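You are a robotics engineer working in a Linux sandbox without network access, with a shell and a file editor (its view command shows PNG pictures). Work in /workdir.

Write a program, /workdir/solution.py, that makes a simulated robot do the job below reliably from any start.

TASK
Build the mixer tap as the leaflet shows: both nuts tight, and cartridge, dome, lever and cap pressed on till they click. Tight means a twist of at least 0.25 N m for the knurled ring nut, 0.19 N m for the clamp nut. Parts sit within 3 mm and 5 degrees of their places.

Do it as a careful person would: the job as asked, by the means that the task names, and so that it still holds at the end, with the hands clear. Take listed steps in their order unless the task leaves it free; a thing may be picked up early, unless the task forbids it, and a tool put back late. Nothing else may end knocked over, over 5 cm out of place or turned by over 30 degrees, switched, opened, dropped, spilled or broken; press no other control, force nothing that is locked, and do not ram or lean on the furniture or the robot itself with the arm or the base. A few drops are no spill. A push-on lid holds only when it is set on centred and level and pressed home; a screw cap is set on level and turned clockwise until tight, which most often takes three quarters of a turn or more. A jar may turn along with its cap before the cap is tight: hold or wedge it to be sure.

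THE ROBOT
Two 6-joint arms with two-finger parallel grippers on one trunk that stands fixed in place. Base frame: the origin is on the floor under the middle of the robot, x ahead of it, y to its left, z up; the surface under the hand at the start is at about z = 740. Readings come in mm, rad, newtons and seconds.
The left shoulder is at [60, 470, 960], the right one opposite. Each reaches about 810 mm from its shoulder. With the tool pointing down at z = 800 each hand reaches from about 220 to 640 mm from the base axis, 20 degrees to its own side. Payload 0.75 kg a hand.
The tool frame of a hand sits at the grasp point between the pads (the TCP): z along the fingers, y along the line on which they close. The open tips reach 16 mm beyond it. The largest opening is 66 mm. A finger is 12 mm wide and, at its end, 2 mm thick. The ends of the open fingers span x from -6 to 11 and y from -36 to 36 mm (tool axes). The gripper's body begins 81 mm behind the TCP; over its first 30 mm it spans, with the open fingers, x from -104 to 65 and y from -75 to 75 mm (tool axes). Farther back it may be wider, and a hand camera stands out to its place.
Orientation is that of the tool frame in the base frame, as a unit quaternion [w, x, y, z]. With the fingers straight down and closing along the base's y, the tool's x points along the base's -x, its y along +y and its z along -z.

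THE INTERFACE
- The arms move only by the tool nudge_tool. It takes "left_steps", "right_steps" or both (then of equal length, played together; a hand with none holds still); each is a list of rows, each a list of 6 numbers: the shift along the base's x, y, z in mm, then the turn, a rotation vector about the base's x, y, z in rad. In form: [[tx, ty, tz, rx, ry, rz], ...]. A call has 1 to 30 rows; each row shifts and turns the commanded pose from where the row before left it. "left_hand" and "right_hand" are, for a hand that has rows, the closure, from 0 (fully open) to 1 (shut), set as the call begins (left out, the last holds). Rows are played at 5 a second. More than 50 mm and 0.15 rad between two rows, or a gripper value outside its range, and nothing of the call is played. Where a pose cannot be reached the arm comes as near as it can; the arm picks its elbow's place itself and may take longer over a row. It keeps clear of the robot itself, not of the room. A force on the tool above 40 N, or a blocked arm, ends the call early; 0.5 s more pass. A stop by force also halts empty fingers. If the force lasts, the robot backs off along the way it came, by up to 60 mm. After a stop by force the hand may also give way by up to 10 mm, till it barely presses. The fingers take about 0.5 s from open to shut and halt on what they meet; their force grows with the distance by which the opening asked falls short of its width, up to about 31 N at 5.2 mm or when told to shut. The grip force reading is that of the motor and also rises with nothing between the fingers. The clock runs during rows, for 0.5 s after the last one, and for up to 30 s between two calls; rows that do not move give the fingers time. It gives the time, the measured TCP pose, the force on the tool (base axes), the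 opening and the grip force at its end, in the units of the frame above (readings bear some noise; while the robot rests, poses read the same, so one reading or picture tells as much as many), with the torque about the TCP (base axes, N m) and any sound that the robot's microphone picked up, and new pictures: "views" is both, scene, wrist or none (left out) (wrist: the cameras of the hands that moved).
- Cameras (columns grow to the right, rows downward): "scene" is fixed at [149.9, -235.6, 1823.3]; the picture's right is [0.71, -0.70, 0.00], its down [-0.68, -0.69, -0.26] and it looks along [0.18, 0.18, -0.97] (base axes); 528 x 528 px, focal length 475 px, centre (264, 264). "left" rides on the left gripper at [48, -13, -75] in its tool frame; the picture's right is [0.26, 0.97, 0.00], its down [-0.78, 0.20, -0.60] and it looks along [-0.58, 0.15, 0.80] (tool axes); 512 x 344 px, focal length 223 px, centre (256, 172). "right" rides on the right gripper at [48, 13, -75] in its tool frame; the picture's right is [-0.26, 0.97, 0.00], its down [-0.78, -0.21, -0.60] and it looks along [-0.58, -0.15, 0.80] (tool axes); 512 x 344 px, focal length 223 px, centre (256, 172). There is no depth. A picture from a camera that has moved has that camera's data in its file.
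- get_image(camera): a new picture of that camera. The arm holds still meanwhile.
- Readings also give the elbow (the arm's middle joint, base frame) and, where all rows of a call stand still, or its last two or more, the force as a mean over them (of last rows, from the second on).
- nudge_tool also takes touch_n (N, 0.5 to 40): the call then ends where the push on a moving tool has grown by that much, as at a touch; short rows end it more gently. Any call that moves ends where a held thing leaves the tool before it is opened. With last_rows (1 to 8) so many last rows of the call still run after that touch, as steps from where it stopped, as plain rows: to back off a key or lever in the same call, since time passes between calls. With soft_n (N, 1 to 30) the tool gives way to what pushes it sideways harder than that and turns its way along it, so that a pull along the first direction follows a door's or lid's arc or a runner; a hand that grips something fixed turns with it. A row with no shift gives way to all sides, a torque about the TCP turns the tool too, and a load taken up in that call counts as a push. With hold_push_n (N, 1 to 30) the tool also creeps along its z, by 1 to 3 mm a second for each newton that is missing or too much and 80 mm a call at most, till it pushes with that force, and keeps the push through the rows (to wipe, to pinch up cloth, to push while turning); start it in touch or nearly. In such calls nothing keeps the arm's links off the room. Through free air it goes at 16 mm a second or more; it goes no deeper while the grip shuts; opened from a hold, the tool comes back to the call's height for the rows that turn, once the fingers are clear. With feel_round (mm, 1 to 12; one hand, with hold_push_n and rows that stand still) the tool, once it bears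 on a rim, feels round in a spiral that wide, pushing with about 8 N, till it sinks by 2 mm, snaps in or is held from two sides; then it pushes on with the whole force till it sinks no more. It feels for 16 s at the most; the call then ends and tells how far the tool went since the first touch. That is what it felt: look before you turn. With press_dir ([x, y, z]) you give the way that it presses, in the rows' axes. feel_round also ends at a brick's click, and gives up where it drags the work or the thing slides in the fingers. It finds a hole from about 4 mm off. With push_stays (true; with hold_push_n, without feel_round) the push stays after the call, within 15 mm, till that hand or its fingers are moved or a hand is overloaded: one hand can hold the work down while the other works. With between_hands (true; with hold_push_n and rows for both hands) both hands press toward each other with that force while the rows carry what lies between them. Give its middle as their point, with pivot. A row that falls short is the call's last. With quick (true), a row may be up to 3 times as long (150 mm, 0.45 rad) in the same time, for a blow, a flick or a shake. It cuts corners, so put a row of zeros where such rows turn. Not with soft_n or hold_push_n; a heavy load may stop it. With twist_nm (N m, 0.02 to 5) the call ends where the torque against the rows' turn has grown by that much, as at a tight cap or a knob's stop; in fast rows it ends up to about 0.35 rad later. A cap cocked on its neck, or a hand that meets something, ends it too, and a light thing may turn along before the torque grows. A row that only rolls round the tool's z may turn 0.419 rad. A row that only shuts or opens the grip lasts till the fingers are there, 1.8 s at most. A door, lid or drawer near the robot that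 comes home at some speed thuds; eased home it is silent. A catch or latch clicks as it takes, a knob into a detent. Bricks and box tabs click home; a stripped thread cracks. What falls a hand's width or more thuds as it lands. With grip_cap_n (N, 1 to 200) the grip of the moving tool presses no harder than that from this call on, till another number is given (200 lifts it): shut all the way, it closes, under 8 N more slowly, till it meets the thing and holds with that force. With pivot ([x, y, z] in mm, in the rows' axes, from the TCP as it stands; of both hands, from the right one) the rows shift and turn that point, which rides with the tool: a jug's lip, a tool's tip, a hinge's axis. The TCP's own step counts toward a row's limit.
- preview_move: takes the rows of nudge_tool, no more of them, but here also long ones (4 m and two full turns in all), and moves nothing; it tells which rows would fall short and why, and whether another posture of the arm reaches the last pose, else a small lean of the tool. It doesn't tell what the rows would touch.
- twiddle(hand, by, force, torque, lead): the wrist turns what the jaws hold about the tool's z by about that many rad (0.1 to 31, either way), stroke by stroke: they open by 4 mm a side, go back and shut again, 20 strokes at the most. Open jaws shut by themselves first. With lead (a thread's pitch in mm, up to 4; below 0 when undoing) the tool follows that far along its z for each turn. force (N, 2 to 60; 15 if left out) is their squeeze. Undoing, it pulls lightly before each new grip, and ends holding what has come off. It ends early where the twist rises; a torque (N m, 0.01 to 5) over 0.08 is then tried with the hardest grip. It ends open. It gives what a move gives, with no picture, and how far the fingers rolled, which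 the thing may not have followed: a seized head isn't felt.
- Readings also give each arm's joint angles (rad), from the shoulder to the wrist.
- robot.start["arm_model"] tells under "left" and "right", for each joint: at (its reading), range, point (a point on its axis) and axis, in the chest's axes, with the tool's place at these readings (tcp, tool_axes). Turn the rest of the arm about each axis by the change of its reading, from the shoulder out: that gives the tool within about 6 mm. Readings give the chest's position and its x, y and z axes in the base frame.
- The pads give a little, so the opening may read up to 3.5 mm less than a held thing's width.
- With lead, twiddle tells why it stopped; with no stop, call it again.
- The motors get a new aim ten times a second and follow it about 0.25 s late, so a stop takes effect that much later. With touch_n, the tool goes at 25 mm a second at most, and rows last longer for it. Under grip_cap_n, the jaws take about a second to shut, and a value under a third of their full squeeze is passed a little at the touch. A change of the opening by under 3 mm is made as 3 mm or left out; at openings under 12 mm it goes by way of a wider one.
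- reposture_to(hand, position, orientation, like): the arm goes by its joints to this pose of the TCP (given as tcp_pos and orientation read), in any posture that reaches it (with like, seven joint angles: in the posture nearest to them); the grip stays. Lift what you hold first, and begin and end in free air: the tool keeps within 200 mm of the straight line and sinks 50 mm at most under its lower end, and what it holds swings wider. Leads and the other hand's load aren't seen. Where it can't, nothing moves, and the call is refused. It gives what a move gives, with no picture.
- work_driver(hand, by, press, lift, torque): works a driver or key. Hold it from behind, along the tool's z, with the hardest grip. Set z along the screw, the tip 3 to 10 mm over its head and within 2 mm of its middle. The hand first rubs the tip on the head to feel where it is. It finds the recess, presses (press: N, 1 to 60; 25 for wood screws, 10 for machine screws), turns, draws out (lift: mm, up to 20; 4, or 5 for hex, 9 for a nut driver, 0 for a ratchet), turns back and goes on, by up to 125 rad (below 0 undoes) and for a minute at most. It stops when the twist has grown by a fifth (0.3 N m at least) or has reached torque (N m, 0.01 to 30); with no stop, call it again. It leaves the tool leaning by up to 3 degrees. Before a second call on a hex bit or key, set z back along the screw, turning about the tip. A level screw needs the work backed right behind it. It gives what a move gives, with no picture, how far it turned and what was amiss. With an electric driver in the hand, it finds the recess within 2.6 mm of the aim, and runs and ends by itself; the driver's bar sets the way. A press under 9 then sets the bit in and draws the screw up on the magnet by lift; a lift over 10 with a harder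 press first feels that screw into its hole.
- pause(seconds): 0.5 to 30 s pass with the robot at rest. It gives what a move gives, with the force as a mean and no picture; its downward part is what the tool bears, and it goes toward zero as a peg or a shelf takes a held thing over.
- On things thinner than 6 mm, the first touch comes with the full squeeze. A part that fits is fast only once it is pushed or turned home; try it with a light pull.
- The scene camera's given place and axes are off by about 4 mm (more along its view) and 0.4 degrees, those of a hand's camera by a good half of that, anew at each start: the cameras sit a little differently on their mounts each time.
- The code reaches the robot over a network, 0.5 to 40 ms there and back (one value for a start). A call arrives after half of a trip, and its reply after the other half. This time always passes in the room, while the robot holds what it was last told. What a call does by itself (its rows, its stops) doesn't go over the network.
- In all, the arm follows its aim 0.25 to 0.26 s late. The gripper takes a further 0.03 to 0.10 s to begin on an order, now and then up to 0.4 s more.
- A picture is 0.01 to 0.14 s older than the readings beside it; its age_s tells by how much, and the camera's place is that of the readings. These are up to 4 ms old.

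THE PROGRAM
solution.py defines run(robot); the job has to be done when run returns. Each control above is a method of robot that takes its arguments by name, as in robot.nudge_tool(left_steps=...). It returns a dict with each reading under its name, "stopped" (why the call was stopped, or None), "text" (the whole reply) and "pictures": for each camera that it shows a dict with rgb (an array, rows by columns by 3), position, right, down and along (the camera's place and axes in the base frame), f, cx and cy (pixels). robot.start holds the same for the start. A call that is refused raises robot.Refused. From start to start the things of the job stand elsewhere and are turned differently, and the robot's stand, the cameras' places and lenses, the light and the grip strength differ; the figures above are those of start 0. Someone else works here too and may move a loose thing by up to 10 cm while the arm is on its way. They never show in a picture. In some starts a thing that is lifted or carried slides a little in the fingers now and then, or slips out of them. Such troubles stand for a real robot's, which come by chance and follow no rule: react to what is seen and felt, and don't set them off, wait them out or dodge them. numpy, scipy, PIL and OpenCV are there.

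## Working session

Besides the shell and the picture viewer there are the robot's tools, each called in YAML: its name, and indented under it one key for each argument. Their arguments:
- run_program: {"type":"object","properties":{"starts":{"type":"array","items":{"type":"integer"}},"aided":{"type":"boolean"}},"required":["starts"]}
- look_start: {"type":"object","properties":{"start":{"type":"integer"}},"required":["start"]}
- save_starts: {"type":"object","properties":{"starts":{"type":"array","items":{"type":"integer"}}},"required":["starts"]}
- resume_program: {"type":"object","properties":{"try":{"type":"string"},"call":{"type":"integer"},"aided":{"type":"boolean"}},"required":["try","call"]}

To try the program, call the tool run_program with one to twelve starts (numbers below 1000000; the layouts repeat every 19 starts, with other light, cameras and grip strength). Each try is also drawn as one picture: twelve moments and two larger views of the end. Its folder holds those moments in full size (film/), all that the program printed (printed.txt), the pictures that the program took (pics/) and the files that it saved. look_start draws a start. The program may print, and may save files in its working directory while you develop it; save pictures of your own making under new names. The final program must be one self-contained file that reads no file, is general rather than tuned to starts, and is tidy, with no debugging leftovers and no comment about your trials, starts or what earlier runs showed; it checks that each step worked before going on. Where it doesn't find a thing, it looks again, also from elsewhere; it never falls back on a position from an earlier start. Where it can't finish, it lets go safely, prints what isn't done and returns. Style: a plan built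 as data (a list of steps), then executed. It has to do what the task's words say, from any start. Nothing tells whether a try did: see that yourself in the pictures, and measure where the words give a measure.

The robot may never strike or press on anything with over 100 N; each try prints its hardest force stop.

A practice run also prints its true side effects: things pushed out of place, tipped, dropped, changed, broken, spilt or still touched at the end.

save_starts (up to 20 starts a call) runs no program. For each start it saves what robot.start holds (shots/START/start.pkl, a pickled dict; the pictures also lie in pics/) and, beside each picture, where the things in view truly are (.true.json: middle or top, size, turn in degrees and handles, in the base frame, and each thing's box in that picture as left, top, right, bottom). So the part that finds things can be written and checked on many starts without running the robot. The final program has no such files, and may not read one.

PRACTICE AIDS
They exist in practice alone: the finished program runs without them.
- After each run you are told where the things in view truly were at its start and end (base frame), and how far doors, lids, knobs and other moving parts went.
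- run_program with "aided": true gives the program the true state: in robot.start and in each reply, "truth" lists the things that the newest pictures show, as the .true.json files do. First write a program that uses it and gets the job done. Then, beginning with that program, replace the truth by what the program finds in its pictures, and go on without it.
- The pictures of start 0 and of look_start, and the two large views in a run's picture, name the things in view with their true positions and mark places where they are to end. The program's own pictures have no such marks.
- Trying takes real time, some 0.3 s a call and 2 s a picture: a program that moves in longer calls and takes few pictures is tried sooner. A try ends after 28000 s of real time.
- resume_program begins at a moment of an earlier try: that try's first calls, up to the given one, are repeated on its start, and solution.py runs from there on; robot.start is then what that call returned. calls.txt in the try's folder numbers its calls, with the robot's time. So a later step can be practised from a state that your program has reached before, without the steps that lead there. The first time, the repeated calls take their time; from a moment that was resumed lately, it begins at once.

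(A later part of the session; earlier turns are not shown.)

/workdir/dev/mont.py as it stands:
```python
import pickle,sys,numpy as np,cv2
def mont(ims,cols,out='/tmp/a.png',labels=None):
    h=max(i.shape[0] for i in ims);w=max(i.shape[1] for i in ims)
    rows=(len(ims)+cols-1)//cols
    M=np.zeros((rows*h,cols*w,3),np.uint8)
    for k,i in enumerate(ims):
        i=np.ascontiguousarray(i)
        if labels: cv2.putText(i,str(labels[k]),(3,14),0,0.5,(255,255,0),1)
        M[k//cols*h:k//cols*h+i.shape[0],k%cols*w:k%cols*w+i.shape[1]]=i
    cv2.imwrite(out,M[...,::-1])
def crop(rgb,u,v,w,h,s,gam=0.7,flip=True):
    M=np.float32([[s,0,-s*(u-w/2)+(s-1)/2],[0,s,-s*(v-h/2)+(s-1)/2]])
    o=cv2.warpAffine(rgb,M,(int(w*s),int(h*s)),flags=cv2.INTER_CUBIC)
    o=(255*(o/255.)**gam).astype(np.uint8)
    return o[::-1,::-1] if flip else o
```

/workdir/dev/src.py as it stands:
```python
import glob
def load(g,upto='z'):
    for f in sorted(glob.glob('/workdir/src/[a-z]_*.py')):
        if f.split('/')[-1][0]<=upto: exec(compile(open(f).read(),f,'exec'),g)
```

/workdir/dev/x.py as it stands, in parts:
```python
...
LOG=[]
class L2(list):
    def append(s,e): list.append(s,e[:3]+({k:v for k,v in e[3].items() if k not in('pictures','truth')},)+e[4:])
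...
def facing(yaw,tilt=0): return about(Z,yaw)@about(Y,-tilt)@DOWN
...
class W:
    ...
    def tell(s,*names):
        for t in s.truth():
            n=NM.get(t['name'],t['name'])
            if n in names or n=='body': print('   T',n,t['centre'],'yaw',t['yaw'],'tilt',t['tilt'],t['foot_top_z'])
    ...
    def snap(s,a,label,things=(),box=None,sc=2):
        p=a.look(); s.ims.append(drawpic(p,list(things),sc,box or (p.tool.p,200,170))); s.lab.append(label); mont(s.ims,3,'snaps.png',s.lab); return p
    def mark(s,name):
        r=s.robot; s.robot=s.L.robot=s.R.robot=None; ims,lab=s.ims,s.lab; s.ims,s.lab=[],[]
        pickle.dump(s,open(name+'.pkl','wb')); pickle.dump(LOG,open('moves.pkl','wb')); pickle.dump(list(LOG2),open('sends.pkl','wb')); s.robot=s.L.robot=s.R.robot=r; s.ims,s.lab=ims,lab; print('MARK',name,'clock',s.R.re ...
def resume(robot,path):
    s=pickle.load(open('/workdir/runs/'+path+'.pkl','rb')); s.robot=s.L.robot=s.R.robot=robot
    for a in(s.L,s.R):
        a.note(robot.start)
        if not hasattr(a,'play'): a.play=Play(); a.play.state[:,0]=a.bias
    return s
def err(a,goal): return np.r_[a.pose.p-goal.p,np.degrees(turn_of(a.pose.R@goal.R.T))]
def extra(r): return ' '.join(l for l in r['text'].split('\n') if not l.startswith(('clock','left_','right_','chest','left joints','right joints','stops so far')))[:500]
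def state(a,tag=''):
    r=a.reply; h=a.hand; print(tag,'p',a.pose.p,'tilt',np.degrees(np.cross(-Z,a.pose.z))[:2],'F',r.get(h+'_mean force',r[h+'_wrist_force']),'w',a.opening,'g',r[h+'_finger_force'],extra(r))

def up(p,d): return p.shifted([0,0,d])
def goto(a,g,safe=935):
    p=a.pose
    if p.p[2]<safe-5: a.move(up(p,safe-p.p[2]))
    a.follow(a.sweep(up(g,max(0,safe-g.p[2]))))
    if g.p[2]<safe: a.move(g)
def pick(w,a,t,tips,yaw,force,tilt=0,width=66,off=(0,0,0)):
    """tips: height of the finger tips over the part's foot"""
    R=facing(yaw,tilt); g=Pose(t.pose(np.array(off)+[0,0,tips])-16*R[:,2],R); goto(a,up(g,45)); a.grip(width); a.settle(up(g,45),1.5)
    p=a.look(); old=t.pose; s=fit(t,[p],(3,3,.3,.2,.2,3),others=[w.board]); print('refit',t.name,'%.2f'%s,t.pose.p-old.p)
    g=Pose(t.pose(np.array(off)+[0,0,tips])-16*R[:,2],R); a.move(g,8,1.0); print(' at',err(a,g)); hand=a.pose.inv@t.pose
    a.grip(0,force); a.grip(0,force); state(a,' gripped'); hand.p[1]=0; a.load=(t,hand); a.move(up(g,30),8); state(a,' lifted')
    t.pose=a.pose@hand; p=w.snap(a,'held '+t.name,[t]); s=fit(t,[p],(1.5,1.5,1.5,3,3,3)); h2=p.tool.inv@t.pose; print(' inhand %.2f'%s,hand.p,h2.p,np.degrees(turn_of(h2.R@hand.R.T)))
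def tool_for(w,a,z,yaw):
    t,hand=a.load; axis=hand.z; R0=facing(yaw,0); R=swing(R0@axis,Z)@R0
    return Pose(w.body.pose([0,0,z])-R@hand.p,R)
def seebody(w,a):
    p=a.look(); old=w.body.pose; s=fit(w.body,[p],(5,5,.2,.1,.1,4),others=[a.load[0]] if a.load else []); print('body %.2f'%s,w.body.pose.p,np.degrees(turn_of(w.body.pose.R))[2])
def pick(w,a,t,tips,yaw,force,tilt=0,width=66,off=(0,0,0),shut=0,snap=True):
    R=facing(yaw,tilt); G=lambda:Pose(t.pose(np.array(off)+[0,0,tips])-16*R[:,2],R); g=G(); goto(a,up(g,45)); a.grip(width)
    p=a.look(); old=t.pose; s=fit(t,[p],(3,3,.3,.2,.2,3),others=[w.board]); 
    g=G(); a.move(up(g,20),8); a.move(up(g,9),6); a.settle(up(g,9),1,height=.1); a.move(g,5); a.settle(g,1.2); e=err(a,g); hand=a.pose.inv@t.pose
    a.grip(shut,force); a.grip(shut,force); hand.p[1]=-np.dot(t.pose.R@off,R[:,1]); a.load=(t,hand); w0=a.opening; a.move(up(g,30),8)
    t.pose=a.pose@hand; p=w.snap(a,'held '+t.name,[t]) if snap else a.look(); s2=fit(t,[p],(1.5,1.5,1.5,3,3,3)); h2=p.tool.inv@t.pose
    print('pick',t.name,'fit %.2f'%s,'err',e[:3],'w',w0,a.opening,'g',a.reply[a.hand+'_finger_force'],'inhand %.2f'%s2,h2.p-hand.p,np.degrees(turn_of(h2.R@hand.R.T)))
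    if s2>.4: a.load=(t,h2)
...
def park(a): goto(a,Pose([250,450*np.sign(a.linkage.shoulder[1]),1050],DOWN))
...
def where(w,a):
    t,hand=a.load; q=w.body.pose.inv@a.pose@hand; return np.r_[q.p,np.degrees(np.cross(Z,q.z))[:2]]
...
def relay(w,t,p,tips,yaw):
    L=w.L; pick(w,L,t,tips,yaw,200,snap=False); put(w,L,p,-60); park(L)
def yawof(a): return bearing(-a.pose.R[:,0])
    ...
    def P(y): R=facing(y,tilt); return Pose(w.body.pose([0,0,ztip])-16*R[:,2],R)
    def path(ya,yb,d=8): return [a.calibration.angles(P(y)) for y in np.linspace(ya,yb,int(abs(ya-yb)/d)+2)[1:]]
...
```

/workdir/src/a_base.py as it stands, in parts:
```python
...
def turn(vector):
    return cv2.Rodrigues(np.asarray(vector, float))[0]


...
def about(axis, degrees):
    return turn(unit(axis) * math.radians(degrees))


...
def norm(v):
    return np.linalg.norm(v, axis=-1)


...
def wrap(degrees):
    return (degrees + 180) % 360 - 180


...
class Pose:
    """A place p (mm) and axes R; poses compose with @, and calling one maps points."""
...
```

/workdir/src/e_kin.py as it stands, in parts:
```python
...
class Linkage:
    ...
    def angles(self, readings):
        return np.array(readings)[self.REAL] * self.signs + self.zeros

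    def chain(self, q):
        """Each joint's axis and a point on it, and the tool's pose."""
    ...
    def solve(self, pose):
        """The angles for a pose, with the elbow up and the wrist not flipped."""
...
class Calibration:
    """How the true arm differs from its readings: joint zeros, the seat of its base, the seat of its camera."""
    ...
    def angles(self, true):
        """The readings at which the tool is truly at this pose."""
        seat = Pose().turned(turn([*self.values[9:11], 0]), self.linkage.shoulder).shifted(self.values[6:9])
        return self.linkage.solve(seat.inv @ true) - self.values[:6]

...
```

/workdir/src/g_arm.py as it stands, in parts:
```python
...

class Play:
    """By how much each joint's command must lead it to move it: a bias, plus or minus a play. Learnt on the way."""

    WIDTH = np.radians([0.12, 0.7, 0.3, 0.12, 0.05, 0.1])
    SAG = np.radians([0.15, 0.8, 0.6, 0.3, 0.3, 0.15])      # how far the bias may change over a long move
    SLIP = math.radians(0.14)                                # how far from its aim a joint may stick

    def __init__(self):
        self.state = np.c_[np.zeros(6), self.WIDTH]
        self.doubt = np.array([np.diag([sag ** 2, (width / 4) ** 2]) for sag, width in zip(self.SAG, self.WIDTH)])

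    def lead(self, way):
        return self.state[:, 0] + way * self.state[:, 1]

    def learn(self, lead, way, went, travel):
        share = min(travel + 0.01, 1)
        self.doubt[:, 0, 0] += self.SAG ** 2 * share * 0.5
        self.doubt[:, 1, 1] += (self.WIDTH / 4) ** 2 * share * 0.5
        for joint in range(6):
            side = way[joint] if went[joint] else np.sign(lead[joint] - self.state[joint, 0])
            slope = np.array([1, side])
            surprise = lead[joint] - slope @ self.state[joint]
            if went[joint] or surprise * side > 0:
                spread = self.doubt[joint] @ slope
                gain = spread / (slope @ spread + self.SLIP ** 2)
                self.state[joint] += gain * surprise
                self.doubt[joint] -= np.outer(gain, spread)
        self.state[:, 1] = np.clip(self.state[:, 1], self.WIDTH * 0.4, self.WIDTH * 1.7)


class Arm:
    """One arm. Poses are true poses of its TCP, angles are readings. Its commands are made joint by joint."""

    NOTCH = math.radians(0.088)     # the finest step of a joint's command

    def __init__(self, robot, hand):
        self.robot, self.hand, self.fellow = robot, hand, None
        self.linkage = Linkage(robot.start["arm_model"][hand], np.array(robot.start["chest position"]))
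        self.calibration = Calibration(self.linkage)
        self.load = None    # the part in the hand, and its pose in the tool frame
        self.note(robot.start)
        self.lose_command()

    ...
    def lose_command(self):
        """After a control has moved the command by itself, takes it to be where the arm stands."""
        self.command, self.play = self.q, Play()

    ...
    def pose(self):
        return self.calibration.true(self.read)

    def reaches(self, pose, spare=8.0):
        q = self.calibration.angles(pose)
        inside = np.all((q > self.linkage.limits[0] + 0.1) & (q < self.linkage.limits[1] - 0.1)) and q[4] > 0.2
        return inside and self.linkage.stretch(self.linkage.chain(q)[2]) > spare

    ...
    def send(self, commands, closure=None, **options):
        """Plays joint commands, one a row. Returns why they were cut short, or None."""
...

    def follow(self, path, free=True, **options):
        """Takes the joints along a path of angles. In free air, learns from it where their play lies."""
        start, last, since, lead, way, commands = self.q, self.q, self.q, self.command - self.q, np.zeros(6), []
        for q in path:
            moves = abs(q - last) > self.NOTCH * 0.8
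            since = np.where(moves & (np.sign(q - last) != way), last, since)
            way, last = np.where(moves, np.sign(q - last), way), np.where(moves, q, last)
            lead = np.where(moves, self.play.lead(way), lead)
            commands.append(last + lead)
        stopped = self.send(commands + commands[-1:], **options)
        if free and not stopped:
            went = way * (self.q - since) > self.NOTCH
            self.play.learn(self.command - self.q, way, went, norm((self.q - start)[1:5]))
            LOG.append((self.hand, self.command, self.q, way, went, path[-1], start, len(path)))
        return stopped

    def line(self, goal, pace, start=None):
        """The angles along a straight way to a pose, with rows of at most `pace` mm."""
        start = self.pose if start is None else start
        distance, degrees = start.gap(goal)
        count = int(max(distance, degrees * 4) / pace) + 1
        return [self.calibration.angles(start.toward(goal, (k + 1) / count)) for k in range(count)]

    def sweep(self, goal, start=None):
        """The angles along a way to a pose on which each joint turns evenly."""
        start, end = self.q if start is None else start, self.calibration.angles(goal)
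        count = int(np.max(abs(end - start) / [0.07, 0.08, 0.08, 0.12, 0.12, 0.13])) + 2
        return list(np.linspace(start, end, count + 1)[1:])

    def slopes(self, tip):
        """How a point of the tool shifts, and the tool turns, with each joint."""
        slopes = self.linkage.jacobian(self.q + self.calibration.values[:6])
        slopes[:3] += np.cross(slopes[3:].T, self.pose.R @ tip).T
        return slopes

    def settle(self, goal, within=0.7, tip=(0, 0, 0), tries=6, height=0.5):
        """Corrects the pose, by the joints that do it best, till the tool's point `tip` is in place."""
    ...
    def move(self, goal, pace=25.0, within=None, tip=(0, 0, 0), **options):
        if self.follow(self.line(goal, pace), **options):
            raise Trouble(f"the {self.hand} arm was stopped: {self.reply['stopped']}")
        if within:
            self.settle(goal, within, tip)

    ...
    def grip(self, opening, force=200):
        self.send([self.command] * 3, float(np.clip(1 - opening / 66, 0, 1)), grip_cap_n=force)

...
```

```bash
cd /workdir
cat > solution.py <<'EOF'
import sys; sys.path.insert(0,'/workdir/dev')
from x import *
def run(robot):
    w=W(robot); rng=np.random.default_rng(int(abs(robot.start['left_tcp_pos'][0])*10))
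    for a,sg in((w.L,1),(w.R,-1)): a.follow(a.sweep(Pose([250,450*sg,1050],DOWN)))
    for arm,sg in((w.R,-1),(w.L,1)):
        for k in range(45):
            while 1:
                g=Pose([rng.uniform(150,520),sg*rng.uniform(-50,520),rng.uniform(930,1050)],facing(rng.uniform(-30,30),rng.uniform(-25,30))@about(Z,rng.uniform(-160,160)))
                if g.p[0]<200: g.p[2]=rng.uniform(800,950)
                if arm.reaches(g) and abs(arm.calibration.angles(g)[5]-arm.q[5])<4 and norm(g.p[:2])>330 and (g.p[2]>930 or arm.pose.p[2]>930): break
            if g.p[2]<930: continue
            arm.follow(arm.sweep(g))
            arm.follow([arm.q+np.radians(rng.uniform(-1.5,1.5,6))])
        park(arm)
    w.mark('m')
EOF
```

```text
(no output)
```

run_program:
  starts: [7,9,15]

```text
start 7: the program ran to its end; ended at 427 s after 169 calls; force stops 0; side effects: none; picture: runs/024_start7/film.png
truly, at the start (base frame, mm): base seal middle [416.0, 26.0, 765.0], turned -90.0 degrees; base ring middle [516.0, 26.0, 762.0], turned -90.0 degrees; slide ring middle [416.0, 111.0, 766.0], turned -90.0 degrees; swivel spout middle [528.0, -300.0, 787.0], turned 0.0 degrees; slide ring middle [516.0, 111.0, 766.0], turned -90.0 degrees; limiter ring middle [372.0, -129.0, 760.0], turned 43.0 degrees; knurled ring nut middle [364.0, 240.0, 756.0], turned -168.0 degrees; tap cartridge middle [461.0, -214.0, 790.0], turned -90.0 degrees; clamp nut middle [446.0, 208.0, 766.0], turned 25.0 degrees; dome cover middle [461.0, -289.0, 772.0], turned -90.0 degrees; mixer lever middle [398.0, -333.0, 769.0], turned 0.0 degrees; lever cap middle [516.0, -457.0, 745.0], turned -12.0 degrees; tap body middle [491.0, -99.0, 820.0], turned -90.0 degrees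; tap parts board middle [466.0, -99.0, 760.0], turned -90.0 degrees; leaflet middle [697.0, -200.0, 873.0], turned -92.0 degrees; fudge box middle [496.0, -512.0, 749.0], turned -3.0 degrees
truly, at the end (base frame, mm): base seal middle [416.0, 26.0, 765.0], turned -90.0 degrees; base ring middle [516.0, 26.0, 762.0], turned -90.0 degrees; slide ring middle [416.0, 111.0, 766.0], turned -90.0 degrees; swivel spout middle [528.0, -300.0, 787.0], turned 0.0 degrees; slide ring middle [516.0, 111.0, 766.0], turned -90.0 degrees; limiter ring middle [372.0, -129.0, 760.0], turned 43.0 degrees; knurled ring nut middle [364.0, 240.0, 756.0], turned -168.0 degrees; tap cartridge middle [461.0, -214.0, 790.0], turned -90.0 degrees; clamp nut middle [446.0, 208.0, 766.0], turned 25.0 degrees; dome cover middle [461.0, -289.0, 772.0], turned -90.0 degrees; mixer lever middle [398.0, -333.0, 769.0], turned 0.0 degrees; lever cap middle [516.0, -457.0, 745.0], turned -12.0 degrees; cup divider middle [493.0, 534.0, 806.0], turned -90.0 degrees; brown mailer left inner wall middle [409.0, -583.0, 741.0], turned to 0.0 degrees (shut 90.0, open 0.0); brown mailer left front ear middle [320.0, -661.0, 741.0], turned to -0.0 degrees (shut 90.0, open 0.0); brown mailer left wall top middle [409.0, -617.0, 741.0], turned to 0.0 degrees (shut 90.0, open 0.0)
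truly, parts that move: brown mailer left inner wall turns from 90 (shut) to 0 (open) degrees: 0 at the start, 0 to 0 on the way, 0 at the end; brown mailer left front ear turns from 90 (shut) to 0 (open) degrees: -0 at the start, -0 to -0 on the way, -0 at the end; brown mailer left wall top turns from 90 (shut) to 0 (open) degrees: 0 at the start, 0 to 0 on the way, 0 at the end; brown mailer left outer wall turns from 90 (shut) to 0 (open) degrees: -0 at the start, -0 to -0 on the way, -0 at the end; brown mailer left back ear turns from 90 (shut) to 0 (open) degrees: 0 at the start, 0 to 0 on the way, 0 at the end
MARK m clock 427.5

start 9: the program ran to its end; ended at 462 s after 186 calls; force stops 0; side effects: none; picture: runs/024_start9/film.png
truly, at the start (base frame, mm): base seal middle [366.0, 126.0, 765.0], turned -90.0 degrees; base ring middle [479.0, 137.0, 762.0], turned 172.0 degrees; slide ring middle [366.0, 211.0, 766.0], turned -90.0 degrees; swivel spout middle [478.0, -200.0, 787.0], turned 0.0 degrees; slide ring middle [466.0, 211.0, 766.0], turned -90.0 degrees; limiter ring middle [348.0, -114.0, 760.0], turned -90.0 degrees; knurled ring nut middle [410.0, 337.0, 762.0], turned 41.0 degrees; tap cartridge middle [411.0, -114.0, 790.0], turned -90.0 degrees; clamp nut middle [515.0, 347.0, 760.0], turned 75.0 degrees; dome cover middle [297.0, -43.0, 767.0], turned -118.0 degrees; mixer lever middle [348.0, -233.0, 769.0], turned 0.0 degrees; lever cap middle [377.0, -336.0, 761.0], turned 123.0 degrees; tap body middle [441.0, 1.0, 820.0], turned -90.0 degrees; tap parts board middle [416.0, 1.0, 760.0], turned -90.0 degrees; fudge box middle [446.0, -412.0, 749.0], turned -3.0 degrees; leaflet middle [726.0, -19.0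, 873.0], turned -103.0 degrees
truly, at the end (base frame, mm): base seal middle [366.0, 126.0, 765.0], turned -90.0 degrees; base ring middle [479.0, 137.0, 762.0], turned 172.0 degrees; slide ring middle [366.0, 211.0, 766.0], turned -90.0 degrees; swivel spout middle [478.0, -200.0, 787.0], turned 0.0 degrees; slide ring middle [466.0, 211.0, 766.0], turned -90.0 degrees; limiter ring middle [348.0, -114.0, 760.0], turned -90.0 degrees; knurled ring nut middle [410.0, 337.0, 762.0], turned 41.0 degrees; tap cartridge middle [411.0, -114.0, 790.0], turned -90.0 degrees; clamp nut middle [515.0, 347.0, 760.0], turned 75.0 degrees; dome cover middle [297.0, -43.0, 767.0], turned -118.0 degrees; mixer lever middle [348.0, -233.0, 769.0], turned 0.0 degrees; lever cap middle [377.0, -336.0, 761.0], turned 123.0 degrees; brown mailer left front ear middle [269.0, -561.0, 741.0], turned to -0.0 degrees (shut 90.0, open 0.0); brown mailer left inner wall middle [358.0, -483.0, 741.0], turned to 0.0 degrees (shut 90.0, open 0.0); brown mailer left wall top middle [358.0, -517.0, 741.0], turned to 0.0 degrees (shut 90.0, open 0.0); brown mailer left outer wall middle [358.0, -552.0, 741.0], turned to -0.0 degrees (shut 90.0, open 0.0)
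truly, parts that move: brown mailer left front ear turns from 90 (shut) to 0 (open) degrees: -0 at the start, -0 to -0 on the way, -0 at the end; brown mailer left inner wall turns from 90 (shut) to 0 (open) degrees: 0 at the start, 0 to 0 on the way, 0 at the end; brown mailer left wall top turns from 90 (shut) to 0 (open) degrees: 0 at the start, 0 to 0 on the way, 0 at the end; brown mailer left outer wall turns from 90 (shut) to 0 (open) degrees: -0 at the start, -0 to -0 on the way, -0 at the end; brown mailer left back ear turns from 90 (shut) to 0 (open) degrees: 0 at the start, 0 to 0 on the way, 0 at the end; brown mailer left lid wing turns from 90 (shut) to 0 (open) degrees: 0 at the start, 0 to 0 on the way, 0 at the end
MARK m clock 462.1

start 15: the program ran to its end; ended at 458 s after 183 calls; force stops 0; side effects: none; picture: runs/024_start15/film.png
truly, at the start (base frame, mm): base seal middle [416.0, 126.0, 765.0], turned -90.0 degrees; base ring middle [542.0, 351.0, 758.0], turned -10.0 degrees; slide ring middle [416.0, 211.0, 766.0], turned -90.0 degrees; swivel spout middle [528.0, -200.0, 787.0], turned 0.0 degrees; slide ring middle [516.0, 211.0, 766.0], turned -90.0 degrees; limiter ring middle [362.0, -40.0, 760.0], turned -78.0 degrees; knurled ring nut middle [366.0, 289.0, 762.0], turned -92.0 degrees; tap cartridge middle [459.0, -134.0, 773.0], turned 44.0 degrees; clamp nut middle [441.0, 308.0, 766.0], turned 179.0 degrees; dome cover middle [370.0, -116.0, 772.0], turned 59.0 degrees; mixer lever middle [346.0, -269.0, 769.0], turned -59.0 degrees; lever cap middle [441.0, -250.0, 761.0], turned -95.0 degrees; tap body middle [491.0, 1.0, 820.0], turned -90.0 degrees; tap parts board middle [466.0, 1.0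, 760.0], turned -90.0 degrees; fudge box middle [496.0, -412.0, 749.0], turned -3.0 degrees; leaflet middle [749.0, -25.0, 873.0], turned -83.0 degrees
truly, at the end (base frame, mm): base seal middle [416.0, 126.0, 765.0], turned -90.0 degrees; base ring middle [542.0, 351.0, 758.0], turned -10.0 degrees; slide ring middle [416.0, 211.0, 766.0], turned -90.0 degrees; swivel spout middle [528.0, -200.0, 787.0], turned 0.0 degrees; slide ring middle [516.0, 211.0, 766.0], turned -90.0 degrees; limiter ring middle [362.0, -40.0, 760.0], turned -78.0 degrees; knurled ring nut middle [366.0, 289.0, 762.0], turned -92.0 degrees; tap cartridge middle [459.0, -134.0, 773.0], turned 44.0 degrees; clamp nut middle [441.0, 308.0, 766.0], turned 179.0 degrees; dome cover middle [370.0, -116.0, 772.0], turned 59.0 degrees; mixer lever middle [346.0, -269.0, 769.0], turned -59.0 degrees; lever cap middle [441.0, -250.0, 761.0], turned -95.0 degrees; brown mailer left front ear middle [319.0, -561.0, 741.0], turned to -0.0 degrees (shut 90.0, open 0.0); brown mailer left inner wall middle [408.0, -483.0, 741.0], turned to 0.0 degrees (shut 90.0, open 0.0); brown mailer left wall top middle [408.0, -517.0, 741.0], turned to 0.0 degrees (shut 90.0, open 0.0); brown mailer left outer wall middle [408.0, -552.0, 741.0], turned to -0.0 degrees (shut 90.0, open 0.0)
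truly, parts that move: brown mailer left front ear turns from 90 (shut) to 0 (open) degrees: -0 at the start, -0 to -0 on the way, -0 at the end; brown mailer left inner wall turns from 90 (shut) to 0 (open) degrees: 0 at the start, 0 to 0 on the way, 0 at the end; brown mailer left wall top turns from 90 (shut) to 0 (open) degrees: 0 at the start, 0 to 0 on the way, 0 at the end; brown mailer left outer wall turns from 90 (shut) to 0 (open) degrees: -0 at the start, -0 to -0 on the way, -0 at the end; brown mailer left back ear turns from 90 (shut) to 0 (open) degrees: 0 at the start, 0 to 0 on the way, 0 at the end
MARK m clock 457.6
```

```bash
cd /workdir; export OMP_NUM_THREADS=1 OPENBLAS_NUM_THREADS=1; cat > dev/k6.py <<'EOF'
import sys; sys.path.insert(0,'/workdir/dev')
from x import *
from scipy.optimize import least_squares
for run in ('024_start7','024_start9','024_start15'):
  w=pickle.load(open(f'/workdir/runs/{run}/m.pkl','rb')); M=pickle.load(open(f'/workdir/runs/{run}/moves.pkl','rb'))
  for h in HANDS:
    lk=w.arms[h].linkage; E=[m for m in M if m[0]==h]
    C=[lk.chain(m[1])[2] for m in E]; Q=np.array([m[2] for m in E]); way=np.array([m[3] for m in E]); went=np.array([m[4] for m in E])
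    def lev(q):
        ax,pts,tool=lk.chain(q)
        return np.array([[ax[j]@np.cross(p-pts[j],-Z)/1000*(j<=k) for j in range(6)] for k,p in ((1,pts[2]),(2,pts[4]),(4,tool.p))]+[[ax[j]@np.cross(tool.R[:,0],-Z)*.05 for j in range(6)]])
    G=np.array([lev(q) for q in Q])
    def leads(x): return np.degrees(np.array([lk.solve(Pose(c.p+x[:3],c.R@turn(np.radians(x[3:6])))) for c in C])-Q)
    def res(x,full=False,grav=True):
        Ld=leads(x); out=[]; co=[]
        for j in range(6):
            A=np.c_[way[:,j],G[:,:,j]*grav][went[:,j]]; b=Ld[went[:,j],j]
            k=np.linalg.solve(A.T@A+1e-3*np.eye(A.shape[1]),A.T@b); out.append(b-A@k); co.append(k)
        return (out,co) if full else np.concatenate(out)
    r=least_squares(res,np.zeros(6),x_scale=[1,1,1,.2,.2,.2]); print(run,h,len(E),'offset',r.x)
    for j,(o,c) in enumerate(zip(*res(r.x,True))): print(' ',j,len(o),'res %.3f'%o.std(),'max %.2f'%abs(o).max(),c)
    r=least_squares(res,np.zeros(6),x_scale=[1,1,1,.2,.2,.2],kwargs=dict(grav=False)); print('   nograv',r.x,np.array([o.std() for o in res(r.x,True,False)[0]]))
EOF
python3 dev/k6.py
```

```text
024_start7 left 80 offset [ 0.07 -0.2   8.31  1.03 -0.46 -0.23]
  0 75 res 0.229 max 0.53 [0.12 0.   0.   0.   0.  ]
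  1 74 res 0.236 max 0.69 [ 0.55  0.   -3.41  1.36 -2.89]
  2 79 res 0.256 max 0.63 [ 0.36  0.    0.03 -1.34  1.87]
  3 70 res 0.156 max 0.45 [ 0.12  0.    0.   -1.25 -0.89]
  4 73 res 0.269 max 0.68 [ 0.16  0.    0.   -1.64  0.15]
  5 71 res 0.286 max 0.82 [0.15 0.   0.   0.   4.39]
   nograv [ 0.56 -0.41  6.83  1.01 -0.46 -0.21] [0.22 0.4  0.29 0.17 0.29 0.29]
024_start7 right 82 offset [ 0.67  0.02  6.4  -0.56 -0.87  0.04]
  0 74 res 0.194 max 0.46 [0.13 0.   0.   0.   0.  ]
  1 75 res 0.297 max 0.81 [ 0.63 -1.15 -1.81 -0.09  0.22]
  2 77 res 0.329 max 1.17 [ 0.39  0.   -1.25 -0.06  0.19]
  3 78 res 0.183 max 0.57 [ 0.13  0.    0.   -0.99 -0.18]
  4 75 res 0.266 max 0.75 [ 0.15  0.    0.   -2.91 -0.84]
  5 72 res 0.251 max 0.72 [0.13 0.   0.   0.   3.14]
   nograv [ 1.91  0.7   4.05 -0.52 -0.84 -0.  ] [0.22 0.4  0.35 0.19 0.33 0.26]
024_start9 left 90 offset [-0.54  0.57  6.46  0.75 -0.5  -0.04]
  0 82 res 0.151 max 0.43 [0.11 0.   0.   0.   0.  ]
  1 81 res 0.218 max 0.63 [ 0.63 -1.32 -1.14 -0.66 -2.46]
  2 84 res 0.174 max 0.50 [ 0.35  0.   -0.81 -0.51  2.17]
  3 83 res 0.163 max 0.54 [ 0.18  0.    0.   -1.03 -0.13]
  4 82 res 0.190 max 0.51 [ 0.21  0.    0.   -0.67 -0.38]
  5 79 res 0.210 max 0.55 [0.14 0.   0.   0.   2.12]
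   nograv [ 0.1   0.16  4.66  0.75 -0.46 -0.  ] [0.15 0.44 0.21 0.17 0.22 0.22]
024_start9 right 86 offset [ 0.53  0.28  8.27 -0.89 -0.73  0.1 ]
  0 77 res 0.153 max 0.37 [0.1 0.  0.  0.  0. ]
  1 80 res 0.243 max 0.59 [ 0.64 -1.16 -1.13 -0.55 -1.15]
  2 80 res 0.228 max 0.79 [ 0.49  0.   -1.45 -0.18  1.53]
  3 77 res 0.146 max 0.53 [ 0.14  0.    0.   -2.99 -0.92]
  4 79 res 0.189 max 0.47 [ 0.2   0.    0.   -1.13 -1.88]
  5 76 res 0.251 max 0.84 [0.19 0.   0.   0.   6.9 ]
   nograv [ 1.01  0.61  6.39 -0.91 -0.73  0.07] [0.15 0.41 0.25 0.18 0.23 0.27]
024_start15 left 92 offset [-1.26 -0.36  6.33  0.9  -0.53 -0.05]
  0 80 res 0.152 max 0.40 [0.1 0.  0.  0.  0. ]
  1 83 res 0.216 max 0.47 [ 0.61 -1.64 -1.6  -0.23  1.51]
  2 87 res 0.235 max 0.81 [ 0.35  0.    0.36 -1.59 -0.31]
  3 88 res 0.139 max 0.40 [ 0.16  0.    0.   -2.17 -0.22]
  4 86 res 0.211 max 0.67 [ 0.15  0.    0.   -0.88 -0.24]
  5 85 res 0.217 max 0.54 [0.14 0.   0.   0.   0.33]
   nograv [-0.21 -0.99  4.2   0.91 -0.49 -0.04] [0.16 0.45 0.25 0.16 0.26 0.24]
024_start15 right 84 offset [ 0.81  0.    8.91 -1.   -0.76  0.02]
  0 78 res 0.234 max 1.05 [0.15 0.   0.   0.   0.  ]
  1 74 res 0.225 max 0.75 [ 0.61 -0.03 -2.3   0.12 -1.16]
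  2 78 res 0.281 max 0.94 [ 0.38  0.    0.43 -1.5  -0.74]
  3 78 res 0.170 max 0.52 [ 0.12  0.    0.   -2.05 -0.38]
  4 73 res 0.236 max 0.89 [ 0.14  0.    0.   -0.67  0.19]
  5 72 res 0.263 max 1.17 [ 0.21  0.    0.    0.   -0.27]
   nograv [ 2.01  0.33  6.84 -1.02 -0.72  0.03] [0.23 0.36 0.31 0.18 0.28 0.25]
```

```bash
cd /workdir; export OMP_NUM_THREADS=1 OPENBLAS_NUM_THREADS=1; python3 - <<'EOF'
s=open('src/g_arm.py').read()
i=s.index('class Play:'); j=s.index('class Arm:')
s=s[:i]+'''class Play:
    """By how much each joint's command must lead it: for its sag, and for its play either way. Learnt on the way.

    The state: the commanded pose's unknown offset (shift in the base frame, turn in the tool frame),
    and for each joint the sag per mm of lever, a passing bias, and half the play.
    """

    WIDTH = np.radians([0.12, 0.62, 0.38, 0.14, 0.17, 0.15])
    SAG = np.radians([0, 3.0, 1.3, 1.5, 1.3, 0]) / 1000
    STIFFNESS = np.array([350, 350, 400, 60, 80, 7]) * 1000.0     # N mm per rad
    BIAS, SLIP = math.radians(0.16), math.radians(0.13)

    def __init__(self, linkage):
        self.linkage = linkage
        self.state = np.r_[np.zeros(6), self.SAG, np.zeros(6), self.WIDTH]
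        self.doubt = np.diag(np.r_[np.zeros(6), self.SAG * 0.2, np.full(6, self.BIAS), self.WIDTH * 0.2] ** 2)

    @property
    def width(self):
        return self.state[18:]

    def terms(self, q, side):
        """The leads as a linear function of the state, and the tool's motion (turn in its own frame) per joint."""
        axes, points, tool = self.linkage.chain(q)
        motion = np.c_[np.cross(axes, tool.p - points), axes @ tool.R].T
        weight = np.array([tool.p, 0.35 * points[2] + 0.65 * points[4], points[4], tool.p, tool.p, tool.p])
        levers = (axes * np.cross(weight - points, Z)).sum(1)
        return np.c_[-np.linalg.inv(motion), np.diag(levers), np.eye(6), np.diag(side * np.ones(6))], motion

    def lead(self, q, side=0):
        return self.terms(q, side)[0] @ self.state

    def restart(self, q):
        """Returns the command that holds the arm where it stands, of which little is known."""
        self.state[:6], self.doubt[:6], self.doubt[:, :6] = 0, 0, 0
        spread = self.terms(q, 0)[1] * (self.WIDTH + np.radians([0.1, 0, 0, 0.1, 0.1, 1]))
        self.doubt[:6, :6] = spread @ spread.T
        return q + self.lead(q)

    def learn(self, q, lead, way, went, travel):
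        keep = np.ones(24)
        keep[12:18] = math.exp(-4 * travel - 0.02)
        self.state, self.doubt = self.state * keep, self.doubt * np.outer(keep, keep) + np.diag(1 - keep ** 2) * self.BIAS ** 2
        side = np.where(went, way, np.sign(lead - self.lead(q)))
        for joint, slope in enumerate(self.terms(q, side)[0]):
            surprise, spread = lead[joint] - slope @ self.state, self.doubt @ slope
            if went[joint] or surprise * side[joint] > 0:
                gain = spread / (slope @ spread + self.SLIP ** 2)
                self.state, self.doubt = self.state + gain * surprise, self.doubt - np.outer(gain, spread)
        self.state[18:] = np.clip(self.width, self.WIDTH * 0.4, self.WIDTH * 1.7)


'''+s[j:]
s=s.replace("""        self.calibration = Calibration(self.linkage)
""","""        self.calibration, self.play = Calibration(self.linkage), Play(self.linkage)
""")
s=s.replace("self.command, self.play = self.q, Play()","self.command = self.play.restart(self.q)")
i=s.index('    def follow('); j=s.index('    def line(')
s=s[:i]+'''    def follow(self, path, free=True, **options):
        """Takes the joints along a path of angles. In free air, learns from it where their play lies."""
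        start, last, since, way, commands = self.q, self.q, self.q, np.zeros(6), []
        side = (self.command - self.q - self.play.lead(self.q)) / self.play.width
        for q in path:
            moves = abs(q - last) > self.NOTCH * 0.8
            since = np.where(moves & (np.sign(q - last) != way), last, since)
            way, last = np.where(moves, np.sign(q - last), way), np.where(moves, q, last)
            side = np.where(moves, way, side)
            commands.append(last + self.play.lead(last, side))
        stopped = self.send(commands + commands[-1:], **options)
        if free and not stopped:
            went = way * (self.q - since) > self.NOTCH
            self.play.learn(self.q, self.command - self.q, way, went, norm((self.q - start)[:5]))
            LOG.append((self.hand, self.command, self.q, way, went, path[-1], start, len(path)))
        return stopped

    def bearing_on(self, goal, force, tip=(0, 0, 0)):
        """The command with which the tool, held at a pose, bears on its point `tip` with a force."""
        q = self.calibration.angles(goal)
        torque = self.slopes(tip)[:3].T @ force
        yields = torque / Play.STIFFNESS
        return q + yields + self.play.lead(q, np.clip(yields / Play.SLIP, -1, 1))

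'''+s[j:]
open('src/g_arm.py','w').write(s)
s=open('dev/x.py').read()
s=s.replace("""        if not hasattr(a,'play'): a.play=Play(); a.play.state[:,0]=a.bias
""","""        if not hasattr(a.play,'linkage'):
            a.play=Play(a.linkage); a.play.restart(a.q); a.play.doubt[:6,:6]*=4
            a.play.state[:6]=a.play.terms(a.q,0)[1]@(a.q+a.play.lead(a.q)-a.command)*1.0
""")
open('dev/x.py','w').write(s)
EOF
cat > dev/k7.py <<'EOF'
import sys; sys.path.insert(0,'/workdir/dev')
from x import *
for run in ('024_start7','024_start9','024_start15'):
  w=pickle.load(open(f'/workdir/runs/{run}/m.pkl','rb')); M=pickle.load(open(f'/workdir/runs/{run}/moves.pkl','rb'))
  for h in HANDS:
    lk=w.arms[h].linkage; E=[m for m in M if m[0]==h]; P=Play(lk); q0=E[0][6]; c0=P.restart(q0)
    A,B=lk.chain(q0)[2],lk.chain(c0)[2]; out=[]; old=[]
    for _,c,q,way,went,goal,start,n in E:
        cp=lk.chain(c)[2]; c=lk.solve(Pose(cp.p+B.p-A.p,cp.R@A.R.T@B.R)); lead=c-q
        out.append(np.where(went,np.degrees(lead-P.lead(q,way)),np.nan)); old.append(np.where(went,np.degrees(q-goal),np.nan))
        P.learn(q,lead,way,went,norm((q-start)[:5]))
    print(h,'new',np.nanstd(out[1::2],0),np.nanstd(out[2::2],0),'old',np.nanstd(old[1::2],0),'first',out[0],'off',P.state[:3],np.degrees(P.state[3:6]),np.degrees(P.state[7:11])*1000)
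w=pickle.load(open('/workdir/runs/023_start12/m16.pkl','rb'));S=pickle.load(open('/workdir/runs/023_start12/sends.pkl','rb')); lk=w.R.linkage
for hand,c,q,r,n,cl in S[-10:]:
    ax,pts,tool=lk.chain(q); print(np.degrees(c-q),np.cross(ax,pts[4]-pts)[:3]@np.array(r['right_wrist_force'])/1000,r['right_wrist_force'],r['right_torque'])
EOF
python3 dev/k7.py
```

```text
left new [0.24 0.29 0.33 0.18 0.32 0.3 ] [0.24 0.23 0.26 0.21 0.19 0.35] old [0.95 1.05 0.9  1.34 1.05 1.4 ] first [ 0.67  0.51 -0.28   nan -0.38  0.6 ] off [ 0.6  -0.92 -2.15] [-0.23  0.2  -0.24] [2.55 1.49 1.5  1.38]
right new [0.24 0.32 0.35 0.18 0.32 0.25] [0.17 0.33 0.33 0.24 0.32 0.27] old [0.57 0.75 0.89 1.07 1.26 0.87] first [-0.54 -0.03  0.63   nan -0.62 -0.6 ] off [ 0.08 -0.3  -0.7 ] [0.19 0.04 0.02] [3.01 1.28 1.44 1.48]
left new [0.16 0.26 0.21 0.18 0.22 0.23] [0.15 0.25 0.21 0.21 0.24 0.25] old [0.66 1.02 1.3  1.13 1.11 1.17] first [ 0.63  0.23 -0.22 -0.47  0.    0.79] off [ 0.03 -0.17 -0.8 ] [-0.16  0.24 -0.03] [2.88 1.41 1.49 1.24]
right new [0.2  0.27 0.32 0.19 0.25 0.32] [0.15 0.24 0.24 0.15 0.18 0.29] old [0.66 1.04 1.07 1.19 1.25 1.04] first [-0.45 -0.   -0.29   nan  0.07 -0.5 ] off [ 0.38  0.22 -2.21] [0.24 0.1  0.1 ] [2.6  1.61 1.66 1.25]
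left new [0.18 0.29 0.3  0.16 0.24 0.24] [0.11 0.24 0.24 0.17 0.22 0.25] old [0.63 1.13 1.26 1.   1.31 0.83] first [ 0.07 -0.19  0.15 -0.15 -0.39 -0.11] off [-0.63 -0.97 -1.37] [-0.05  0.27 -0.06] [3.11 1.24 1.55 1.26]
right new [0.22 0.42 0.52 0.22 0.37 0.3 ] [0.15 0.25 0.22 0.21 0.2  0.15] old [0.55 1.52 1.93 1.04 1.74 0.92] first [-1.05 -0.1  -0.2    nan -0.02 -1.21] off [ 0.44 -0.76 -2.08] [0.21 0.11 0.06] [2.81 1.15 1.52 1.26]
[-0.09  0.38 -0.1   0.39  0.5   2.12] [ 0.66 -0.68 -1.46] [5.7, 7.3, 4.1] [-0.14, 0.15, -0.05]
[-0.08  0.51  0.28  0.44  0.11  2.11] [ 0.06 -1.03 -0.91] [2.0, 2.1, 2.8] [-0.15, 0.15, 0.0]
[-0.12  0.47  0.34  0.38 -0.05  1.65] [-0.09 -1.08 -1.03] [2.7, 2.4, 3.1] [-0.1, 0.25, 0.0]
[-0.13  0.51  0.57  0.43 -0.22  1.57] [ 0.33 -1.4  -1.3 ] [2.7, 3.5, 3.9] [-0.13, 0.23, 0.02]
[-0.08  0.59  0.57  0.33 -0.25  1.59] [ 0.29 -2.39 -1.85] [2.7, 3.4, 5.7] [-0.25, 0.13, 0.01]
[-0.11  0.9   0.25  0.42  0.04  1.53] [-0.17 -3.41 -0.73] [-6.5, -6.8, 3.7] [0.24, -0.29, 0.03]
[-0.12  1.36 -0.05  0.45  0.17  1.65] [ 0.24 -5.28 -1.62] [-7.8, -7.0, 6.9] [0.26, -0.23, 0.01]
[-0.13  1.58  0.34  0.49 -0.26  1.62] [ 0.11 -7.61 -5.01] [4.3, 4.5, 16.0] [-0.23, 0.36, 0.0]
[-0.03  1.49  0.57  0.5  -0.43  1.58] [-0.7  -7.88 -4.72] [2.9, 1.0, 15.5] [-0.3, 0.17, -0.05]
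[-0.04  2.05  0.31  0.2  -0.21  1.67] [ 0.17 -9.51 -5.74] [2.3, 2.7, 18.8] [-0.3, 0.23, -0.1]
```

```bash
cd /workdir
python3 - <<'EOF'
s=open('src/g_arm.py').read()
s=s.replace("STIFFNESS = np.array([350, 350, 400, 60, 80, 7])","STIFFNESS = np.array([350, 320, 450, 60, 80, 7])")
s=s.replace("""        torque = self.slopes(tip)[:3].T @ force
        yields = torque / Play.STIFFNESS
        return q + yields + self.play.lead(q, np.clip(yields / Play.SLIP, -1, 1))
""","""        yields = self.slopes(tip)[:3].T @ force / Play.STIFFNESS
        return q + yields + self.play.lead(q, np.sign(yields) * [0, 1, 0, 0, 0, 0])
""")
open('src/g_arm.py','w').write(s)
EOF
cat >> dev/x.py <<'EOF'
def down(w,a,yaw,zs,tool=None):
    tool=tool or (lambda z:tool_for(w,a,z,yaw)); last=None
    for z in zs:
        a.follow(a.line(tool(z),2.5,last),free=False); last=tool(z); print('   z',z,where(w,a),a.force,extra(a.reply))
        if where(w,a)[2]-z>7: break
def press(w,a,g,forces,tip):
    for f in forces:
        c=a.bearing_on(g,-Z*f,tip); a.send(list(np.linspace(a.command,c,4)[1:])+[c]*2); print('   f',f,where(w,a) if a.load else a.pose.p,a.force,extra(a.reply))
        if 'heard' in a.reply['text'] or a.reply['stopped']: break
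EOF
cat > solution.py <<'EOF'
import sys; sys.path.insert(0,'/workdir/dev')
from x import *
def run(robot):
    w=resume(robot,'023_start12/m16'); a=w.R; L=w.L; T=w.T
    a.grip(40); a.load=None; a.move(up(a.pose,80),10); park(a); a.grip(66)
    t=T['clamp nut']; relay(w,t,[255,20,740],8,-30)
    pick(w,a,t,8,60,200); c=T['cartridge']; c.pose=Pose(w.body.pose([0,0,97.3]))
    goto(a,tool_for(w,a,185,170)); seebody(w,a); g=tool_for(w,a,172,170); a.move(g,5); a.settle(g,.7,a.load[1].p,height=.25); w.mark('m17')
    down(w,a,170,(160,148,140,134,128,124,120,116,112)); w.snap(a,'nut'); w.tell('clamp nut'); w.mark('m18')
EOF
grep -n "897.5" runs/023_start12/calls.txt
```

```text
604:604 897.5 s nudge_tool
```

resume_program:
  try: "023_start12"
  call: 604
  aided: true

```text
start 12: the program crashed; ended at 900 s after 2 calls; force stops 0; side effects: none; picture: runs/025_start12/film.png
truly, at the start (base frame, mm): base seal middle [366.0, 26.0, 765.0], turned -90.0 degrees; base ring middle [466.0, 26.0, 762.0], turned -90.0 degrees; slide ring middle [366.0, 111.0, 766.0], turned -90.0 degrees; swivel spout middle [478.0, -300.0, 787.0], turned 0.0 degrees; slide ring middle [466.0, 111.0, 766.0], turned -90.0 degrees; limiter ring middle [322.0, -157.0, 760.0], turned 12.0 degrees; knurled ring nut middle [381.0, 223.0, 762.0], turned 35.0 degrees; tap cartridge middle [324.0, -92.0, 773.0], turned 84.0 degrees; clamp nut middle [499.0, 184.0, 766.0], turned 157.0 degrees; dome cover middle [411.0, -289.0, 772.0], turned -90.0 degrees; mixer lever middle [348.0, -333.0, 769.0], turned 0.0 degrees; lever cap middle [411.0, -369.0, 761.0], turned -90.0 degrees; tap body middle [441.0, -99.0, 820.0], turned -90.0 degrees; tap parts board middle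 [416.0, -99.0, 760.0], turned -90.0 degrees; leaflet middle [670.0, -122.0, 873.0], turned -84.0 degrees; fudge box middle [446.0, -512.0, 749.0], turned -3.0 degrees
truly, at the end (base frame, mm): base seal middle [438.0, -102.0, 772.0], turned -41.0 degrees; base ring middle [438.0, -102.0, 781.0], turned -100.0 degrees; slide ring middle [438.0, -102.0, 790.0], turned -72.0 degrees; swivel spout middle [377.0, -163.0, 825.0], turned -45.0 degrees; slide ring middle [438.0, -102.0, 853.0], turned -123.0 degrees; limiter ring middle [322.0, -157.0, 760.0], turned 12.0 degrees; knurled ring nut middle [438.0, -102.0, 863.0], turned 114.0 degrees; tap cartridge middle [437.0, -102.0, 889.0], turned 167.0 degrees; clamp nut middle [499.0, 184.0, 766.0], turned 157.0 degrees; dome cover middle [411.0, -289.0, 772.0], turned -90.0 degrees; mixer lever middle [348.0, -333.0, 769.0], turned 0.0 degrees; lever cap middle [411.0, -369.0, 761.0], turned -90.0 degrees; tap body middle [438.0, -102.0, 820.0], turned -86.0 degrees; tap parts board middle [416.0, -99.0, 760.0], turned -90.0 degrees; leaflet middle [670.0, -122.0, 873.0], turned -84.0 degrees; cup divider middle [443.0, 534.0, 806.0], turned -90.0 degrees
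Traceback (most recent call last):
  File "solution.py", line 5, in run
    a.grip(40); a.load=None; a.move(up(a.pose,80),10); park(a); a.grip(66)
                             ~~~~~~^^^^^^^^^^^^^^^^^^
  File "/workdir/src/g_arm.py", line 173, in move
    raise Trouble(f"the {self.hand} arm was stopped: {self.reply['stopped']}")
x.Trouble: the right arm was stopped: stopped in row 4 (right hand): the held thing left the tool; the commanded pose is now the measured one
```

```bash
cd /workdir; python3 - <<'EOF'
s=open('solution.py').read()
s=s.replace("a.grip(40); a.load=None; a.move(up(a.pose,80),10); park(a)","a.grip(40); state(a,'opened'); a.load=None; a.follow(a.line(up(a.pose,80),10)); state(a,'up'); w.tell('cartridge'); park(a)")
open('solution.py','w').write(s)
EOF
```

```text
(no output)
```

resume_program:
  try: "023_start12"
  call: 604
  aided: true

```text
start 12: the program ran to its end; ended at 982 s after 55 calls; force stops 0; side effects: mt nut is still touched; picture: runs/026_start12/film.png
truly, at the start (base frame, mm): base seal middle [366.0, 26.0, 765.0], turned -90.0 degrees; base ring middle [466.0, 26.0, 762.0], turned -90.0 degrees; slide ring middle [366.0, 111.0, 766.0], turned -90.0 degrees; swivel spout middle [478.0, -300.0, 787.0], turned 0.0 degrees; slide ring middle [466.0, 111.0, 766.0], turned -90.0 degrees; limiter ring middle [322.0, -157.0, 760.0], turned 12.0 degrees; knurled ring nut middle [381.0, 223.0, 762.0], turned 35.0 degrees; tap cartridge middle [324.0, -92.0, 773.0], turned 84.0 degrees; clamp nut middle [499.0, 184.0, 766.0], turned 157.0 degrees; dome cover middle [411.0, -289.0, 772.0], turned -90.0 degrees; mixer lever middle [348.0, -333.0, 769.0], turned 0.0 degrees; lever cap middle [411.0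, -369.0, 761.0], turned -90.0 degrees; tap body middle [441.0, -99.0, 820.0], turned -90.0 degrees; tap parts board middle [416.0, -99.0, 760.0], turned -90.0 degrees; leaflet middle [670.0, -122.0, 873.0], turned -84.0 degrees; fudge box middle [446.0, -512.0, 749.0], turned -3.0 degrees
truly, at the end (base frame, mm): base seal middle [438.0, -102.0, 772.0], turned -41.0 degrees; base ring middle [438.0, -102.0, 781.0], turned -100.0 degrees; slide ring middle [438.0, -102.0, 790.0], turned -72.0 degrees; swivel spout middle [377.0, -163.0, 825.0], turned -45.0 degrees; slide ring middle [438.0, -102.0, 853.0], turned -123.0 degrees; limiter ring middle [322.0, -157.0, 760.0], turned 12.0 degrees; knurled ring nut middle [438.0, -102.0, 863.0], turned 114.0 degrees; tap cartridge middle [438.0, -102.0, 888.0], turned 167.0 degrees; clamp nut middle [438.0, -102.0, 887.0], turned -122.0 degrees; dome cover middle [411.0, -289.0, 772.0], turned -90.0 degrees; mixer lever middle [348.0, -333.0, 769.0], turned 0.0 degrees; lever cap middle [411.0, -369.0, 761.0], turned -90.0 degrees; tap body middle [438.0, -102.0, 820.0], turned -86.0 degrees; tap parts board middle [416.0, -99.0, 760.0], turned -90.0 degrees; leaflet middle [670.0, -122.0, 873.0], turned -84.0 degrees; cup divider middle [443.0, 534.0, 806.0], turned -90.0 degrees
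opened p [ 436.7  -103.02  897.8 ] tilt [-0.13  0.36] F [-0.9, -0.65, 6.55] w 40.8 g 6.7 
up p [ 434.41 -105.08  910.59] tilt [-1.31  1.51] F [7.7, 7.4, 1.6] w 38.7 g 0.0 stopped in row 4 (right hand): the held thing left the tool; the commanded pose is now the measured one
   T cartridge [438.0, -102.0, 888.0] yaw 167.0 tilt 0 [854.0, 923.0]
   T body [438.0, -102.0, 820.0] yaw -86.0 tilt 0 [756.0, 884.0]
pick clamp nut fit 0.80 err [-0.2   0.27  0.  ] w 47.7 47.7 g 32.9 inhand 0.74 [ 0.25 -0.08 -0.66] [-0.13  0.37  0.  ]
pick clamp nut fit 0.51 err [-0.2  -0.44  0.01] w 48.3 48.3 g 33.0 inhand 0.52 [-0.98 -0.93  0.44] [ 1.01 -0.26 -0.01]
body 0.46 [ 437.93 -102.05  756.35] 4.2824787967156475
MARK m17 clock 968.8
   z 160 [ -0.07   0.33 162.84  -0.15   0.52] [-2.7 -2.   2.1] 
   z 148 [ -0.69   0.15 147.86  -0.04   0.5 ] [5.6 3.7 2.6] 
   z 140 [  0.29   1.01 143.38   0.15   0.23] [1.7 0.2 2.9] 
   z 134 [ -0.44   0.7  136.77   0.07   0.47] [1.3 2.7 3.6] 
   z 128 [  0.73   0.18 129.84   0.07   0.46] [1.1 1.1 3.2] 
   z 124 [  0.71   0.17 126.11  -0.05   0.48] [-0.4  0.7  2.8] 
   z 120 [  1.41   0.69 122.52   0.04   0.35] [0.8 2.2 2.4] 
   z 116 [  1.05   0.8  120.41  -0.05   0.48] [0.4 0.8 6.5] 
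   z 112 [  1.28   0.72 120.25   0.21  -0.03] [ 5.3  6.  13. ] 
   T clamp nut [438.0, -102.0, 887.0] yaw -122.0 tilt 0 [877.0, 898.0]
   T body [438.0, -102.0, 820.0] yaw -86.0 tilt 0 [756.0, 884.0]
MARK m18 clock 981.7
```

```bash
cd /workdir; cat >> dev/x.py <<'EOF'
def screw(w,a,ztip,y0,y1,nm,tilt=0,first=False,preload=0):
    def P(y): R=facing(y,tilt); return Pose(w.body.pose([0,0,ztip])-16*R[:,2],R)
    def path(ya,yb,d=8): return [a.calibration.angles(P(y)) for y in np.linspace(ya,yb,int(abs(ya-yb)/d)+2)[1:]]
    if not first:
        a.grip(66); a.follow(path(yawof(a) if abs(wrap(yawof(a)-y1))>20 else y1,y0)); a.settle(P(y0),.8,(0,0,12)); a.grip(0); a.grip(0)
    e=err(a,P(y0)); q5=a.q[5]; st=a.follow(path(y0,y1,6),free=False,twist_nm=nm)
    print('screw err',e[:3],err(a,P(y1))[:3],'w',a.opening,'turned %.0f'%np.degrees(a.q[5]-q5),a.force,a.reply['right_torque'],extra(a.reply)); return st
EOF
cat > solution.py <<'EOF'
import sys; sys.path.insert(0,'/workdir/dev')
from x import *
def run(robot):
    w=resume(robot,'026_start12/m18'); a=w.R; L=w.L; T=w.T
    for k in range(7):
        st=screw(w,a,126 if k==0 else 127-k*.5,170,-100,.25,first=k==0); w.tell('clamp nut')
        if st: break
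    w.mark('m19')
    for k in range(12):
        c=a.command+np.r_[0,0,0,0,0,np.radians(2)]; a.send([c]*4); r=a.reply
        print('q5 %.1f lead %.2f'%(np.degrees(a.q[5]),np.degrees(a.command[5]-a.q[5])),r['right_torque'],a.opening,extra(r))
        if k%4==3: w.tell('clamp nut')
EOF
grep -n "981.7" runs/026_start12/calls.txt
```

```text
658:658 981.7 s nudge_tool
```

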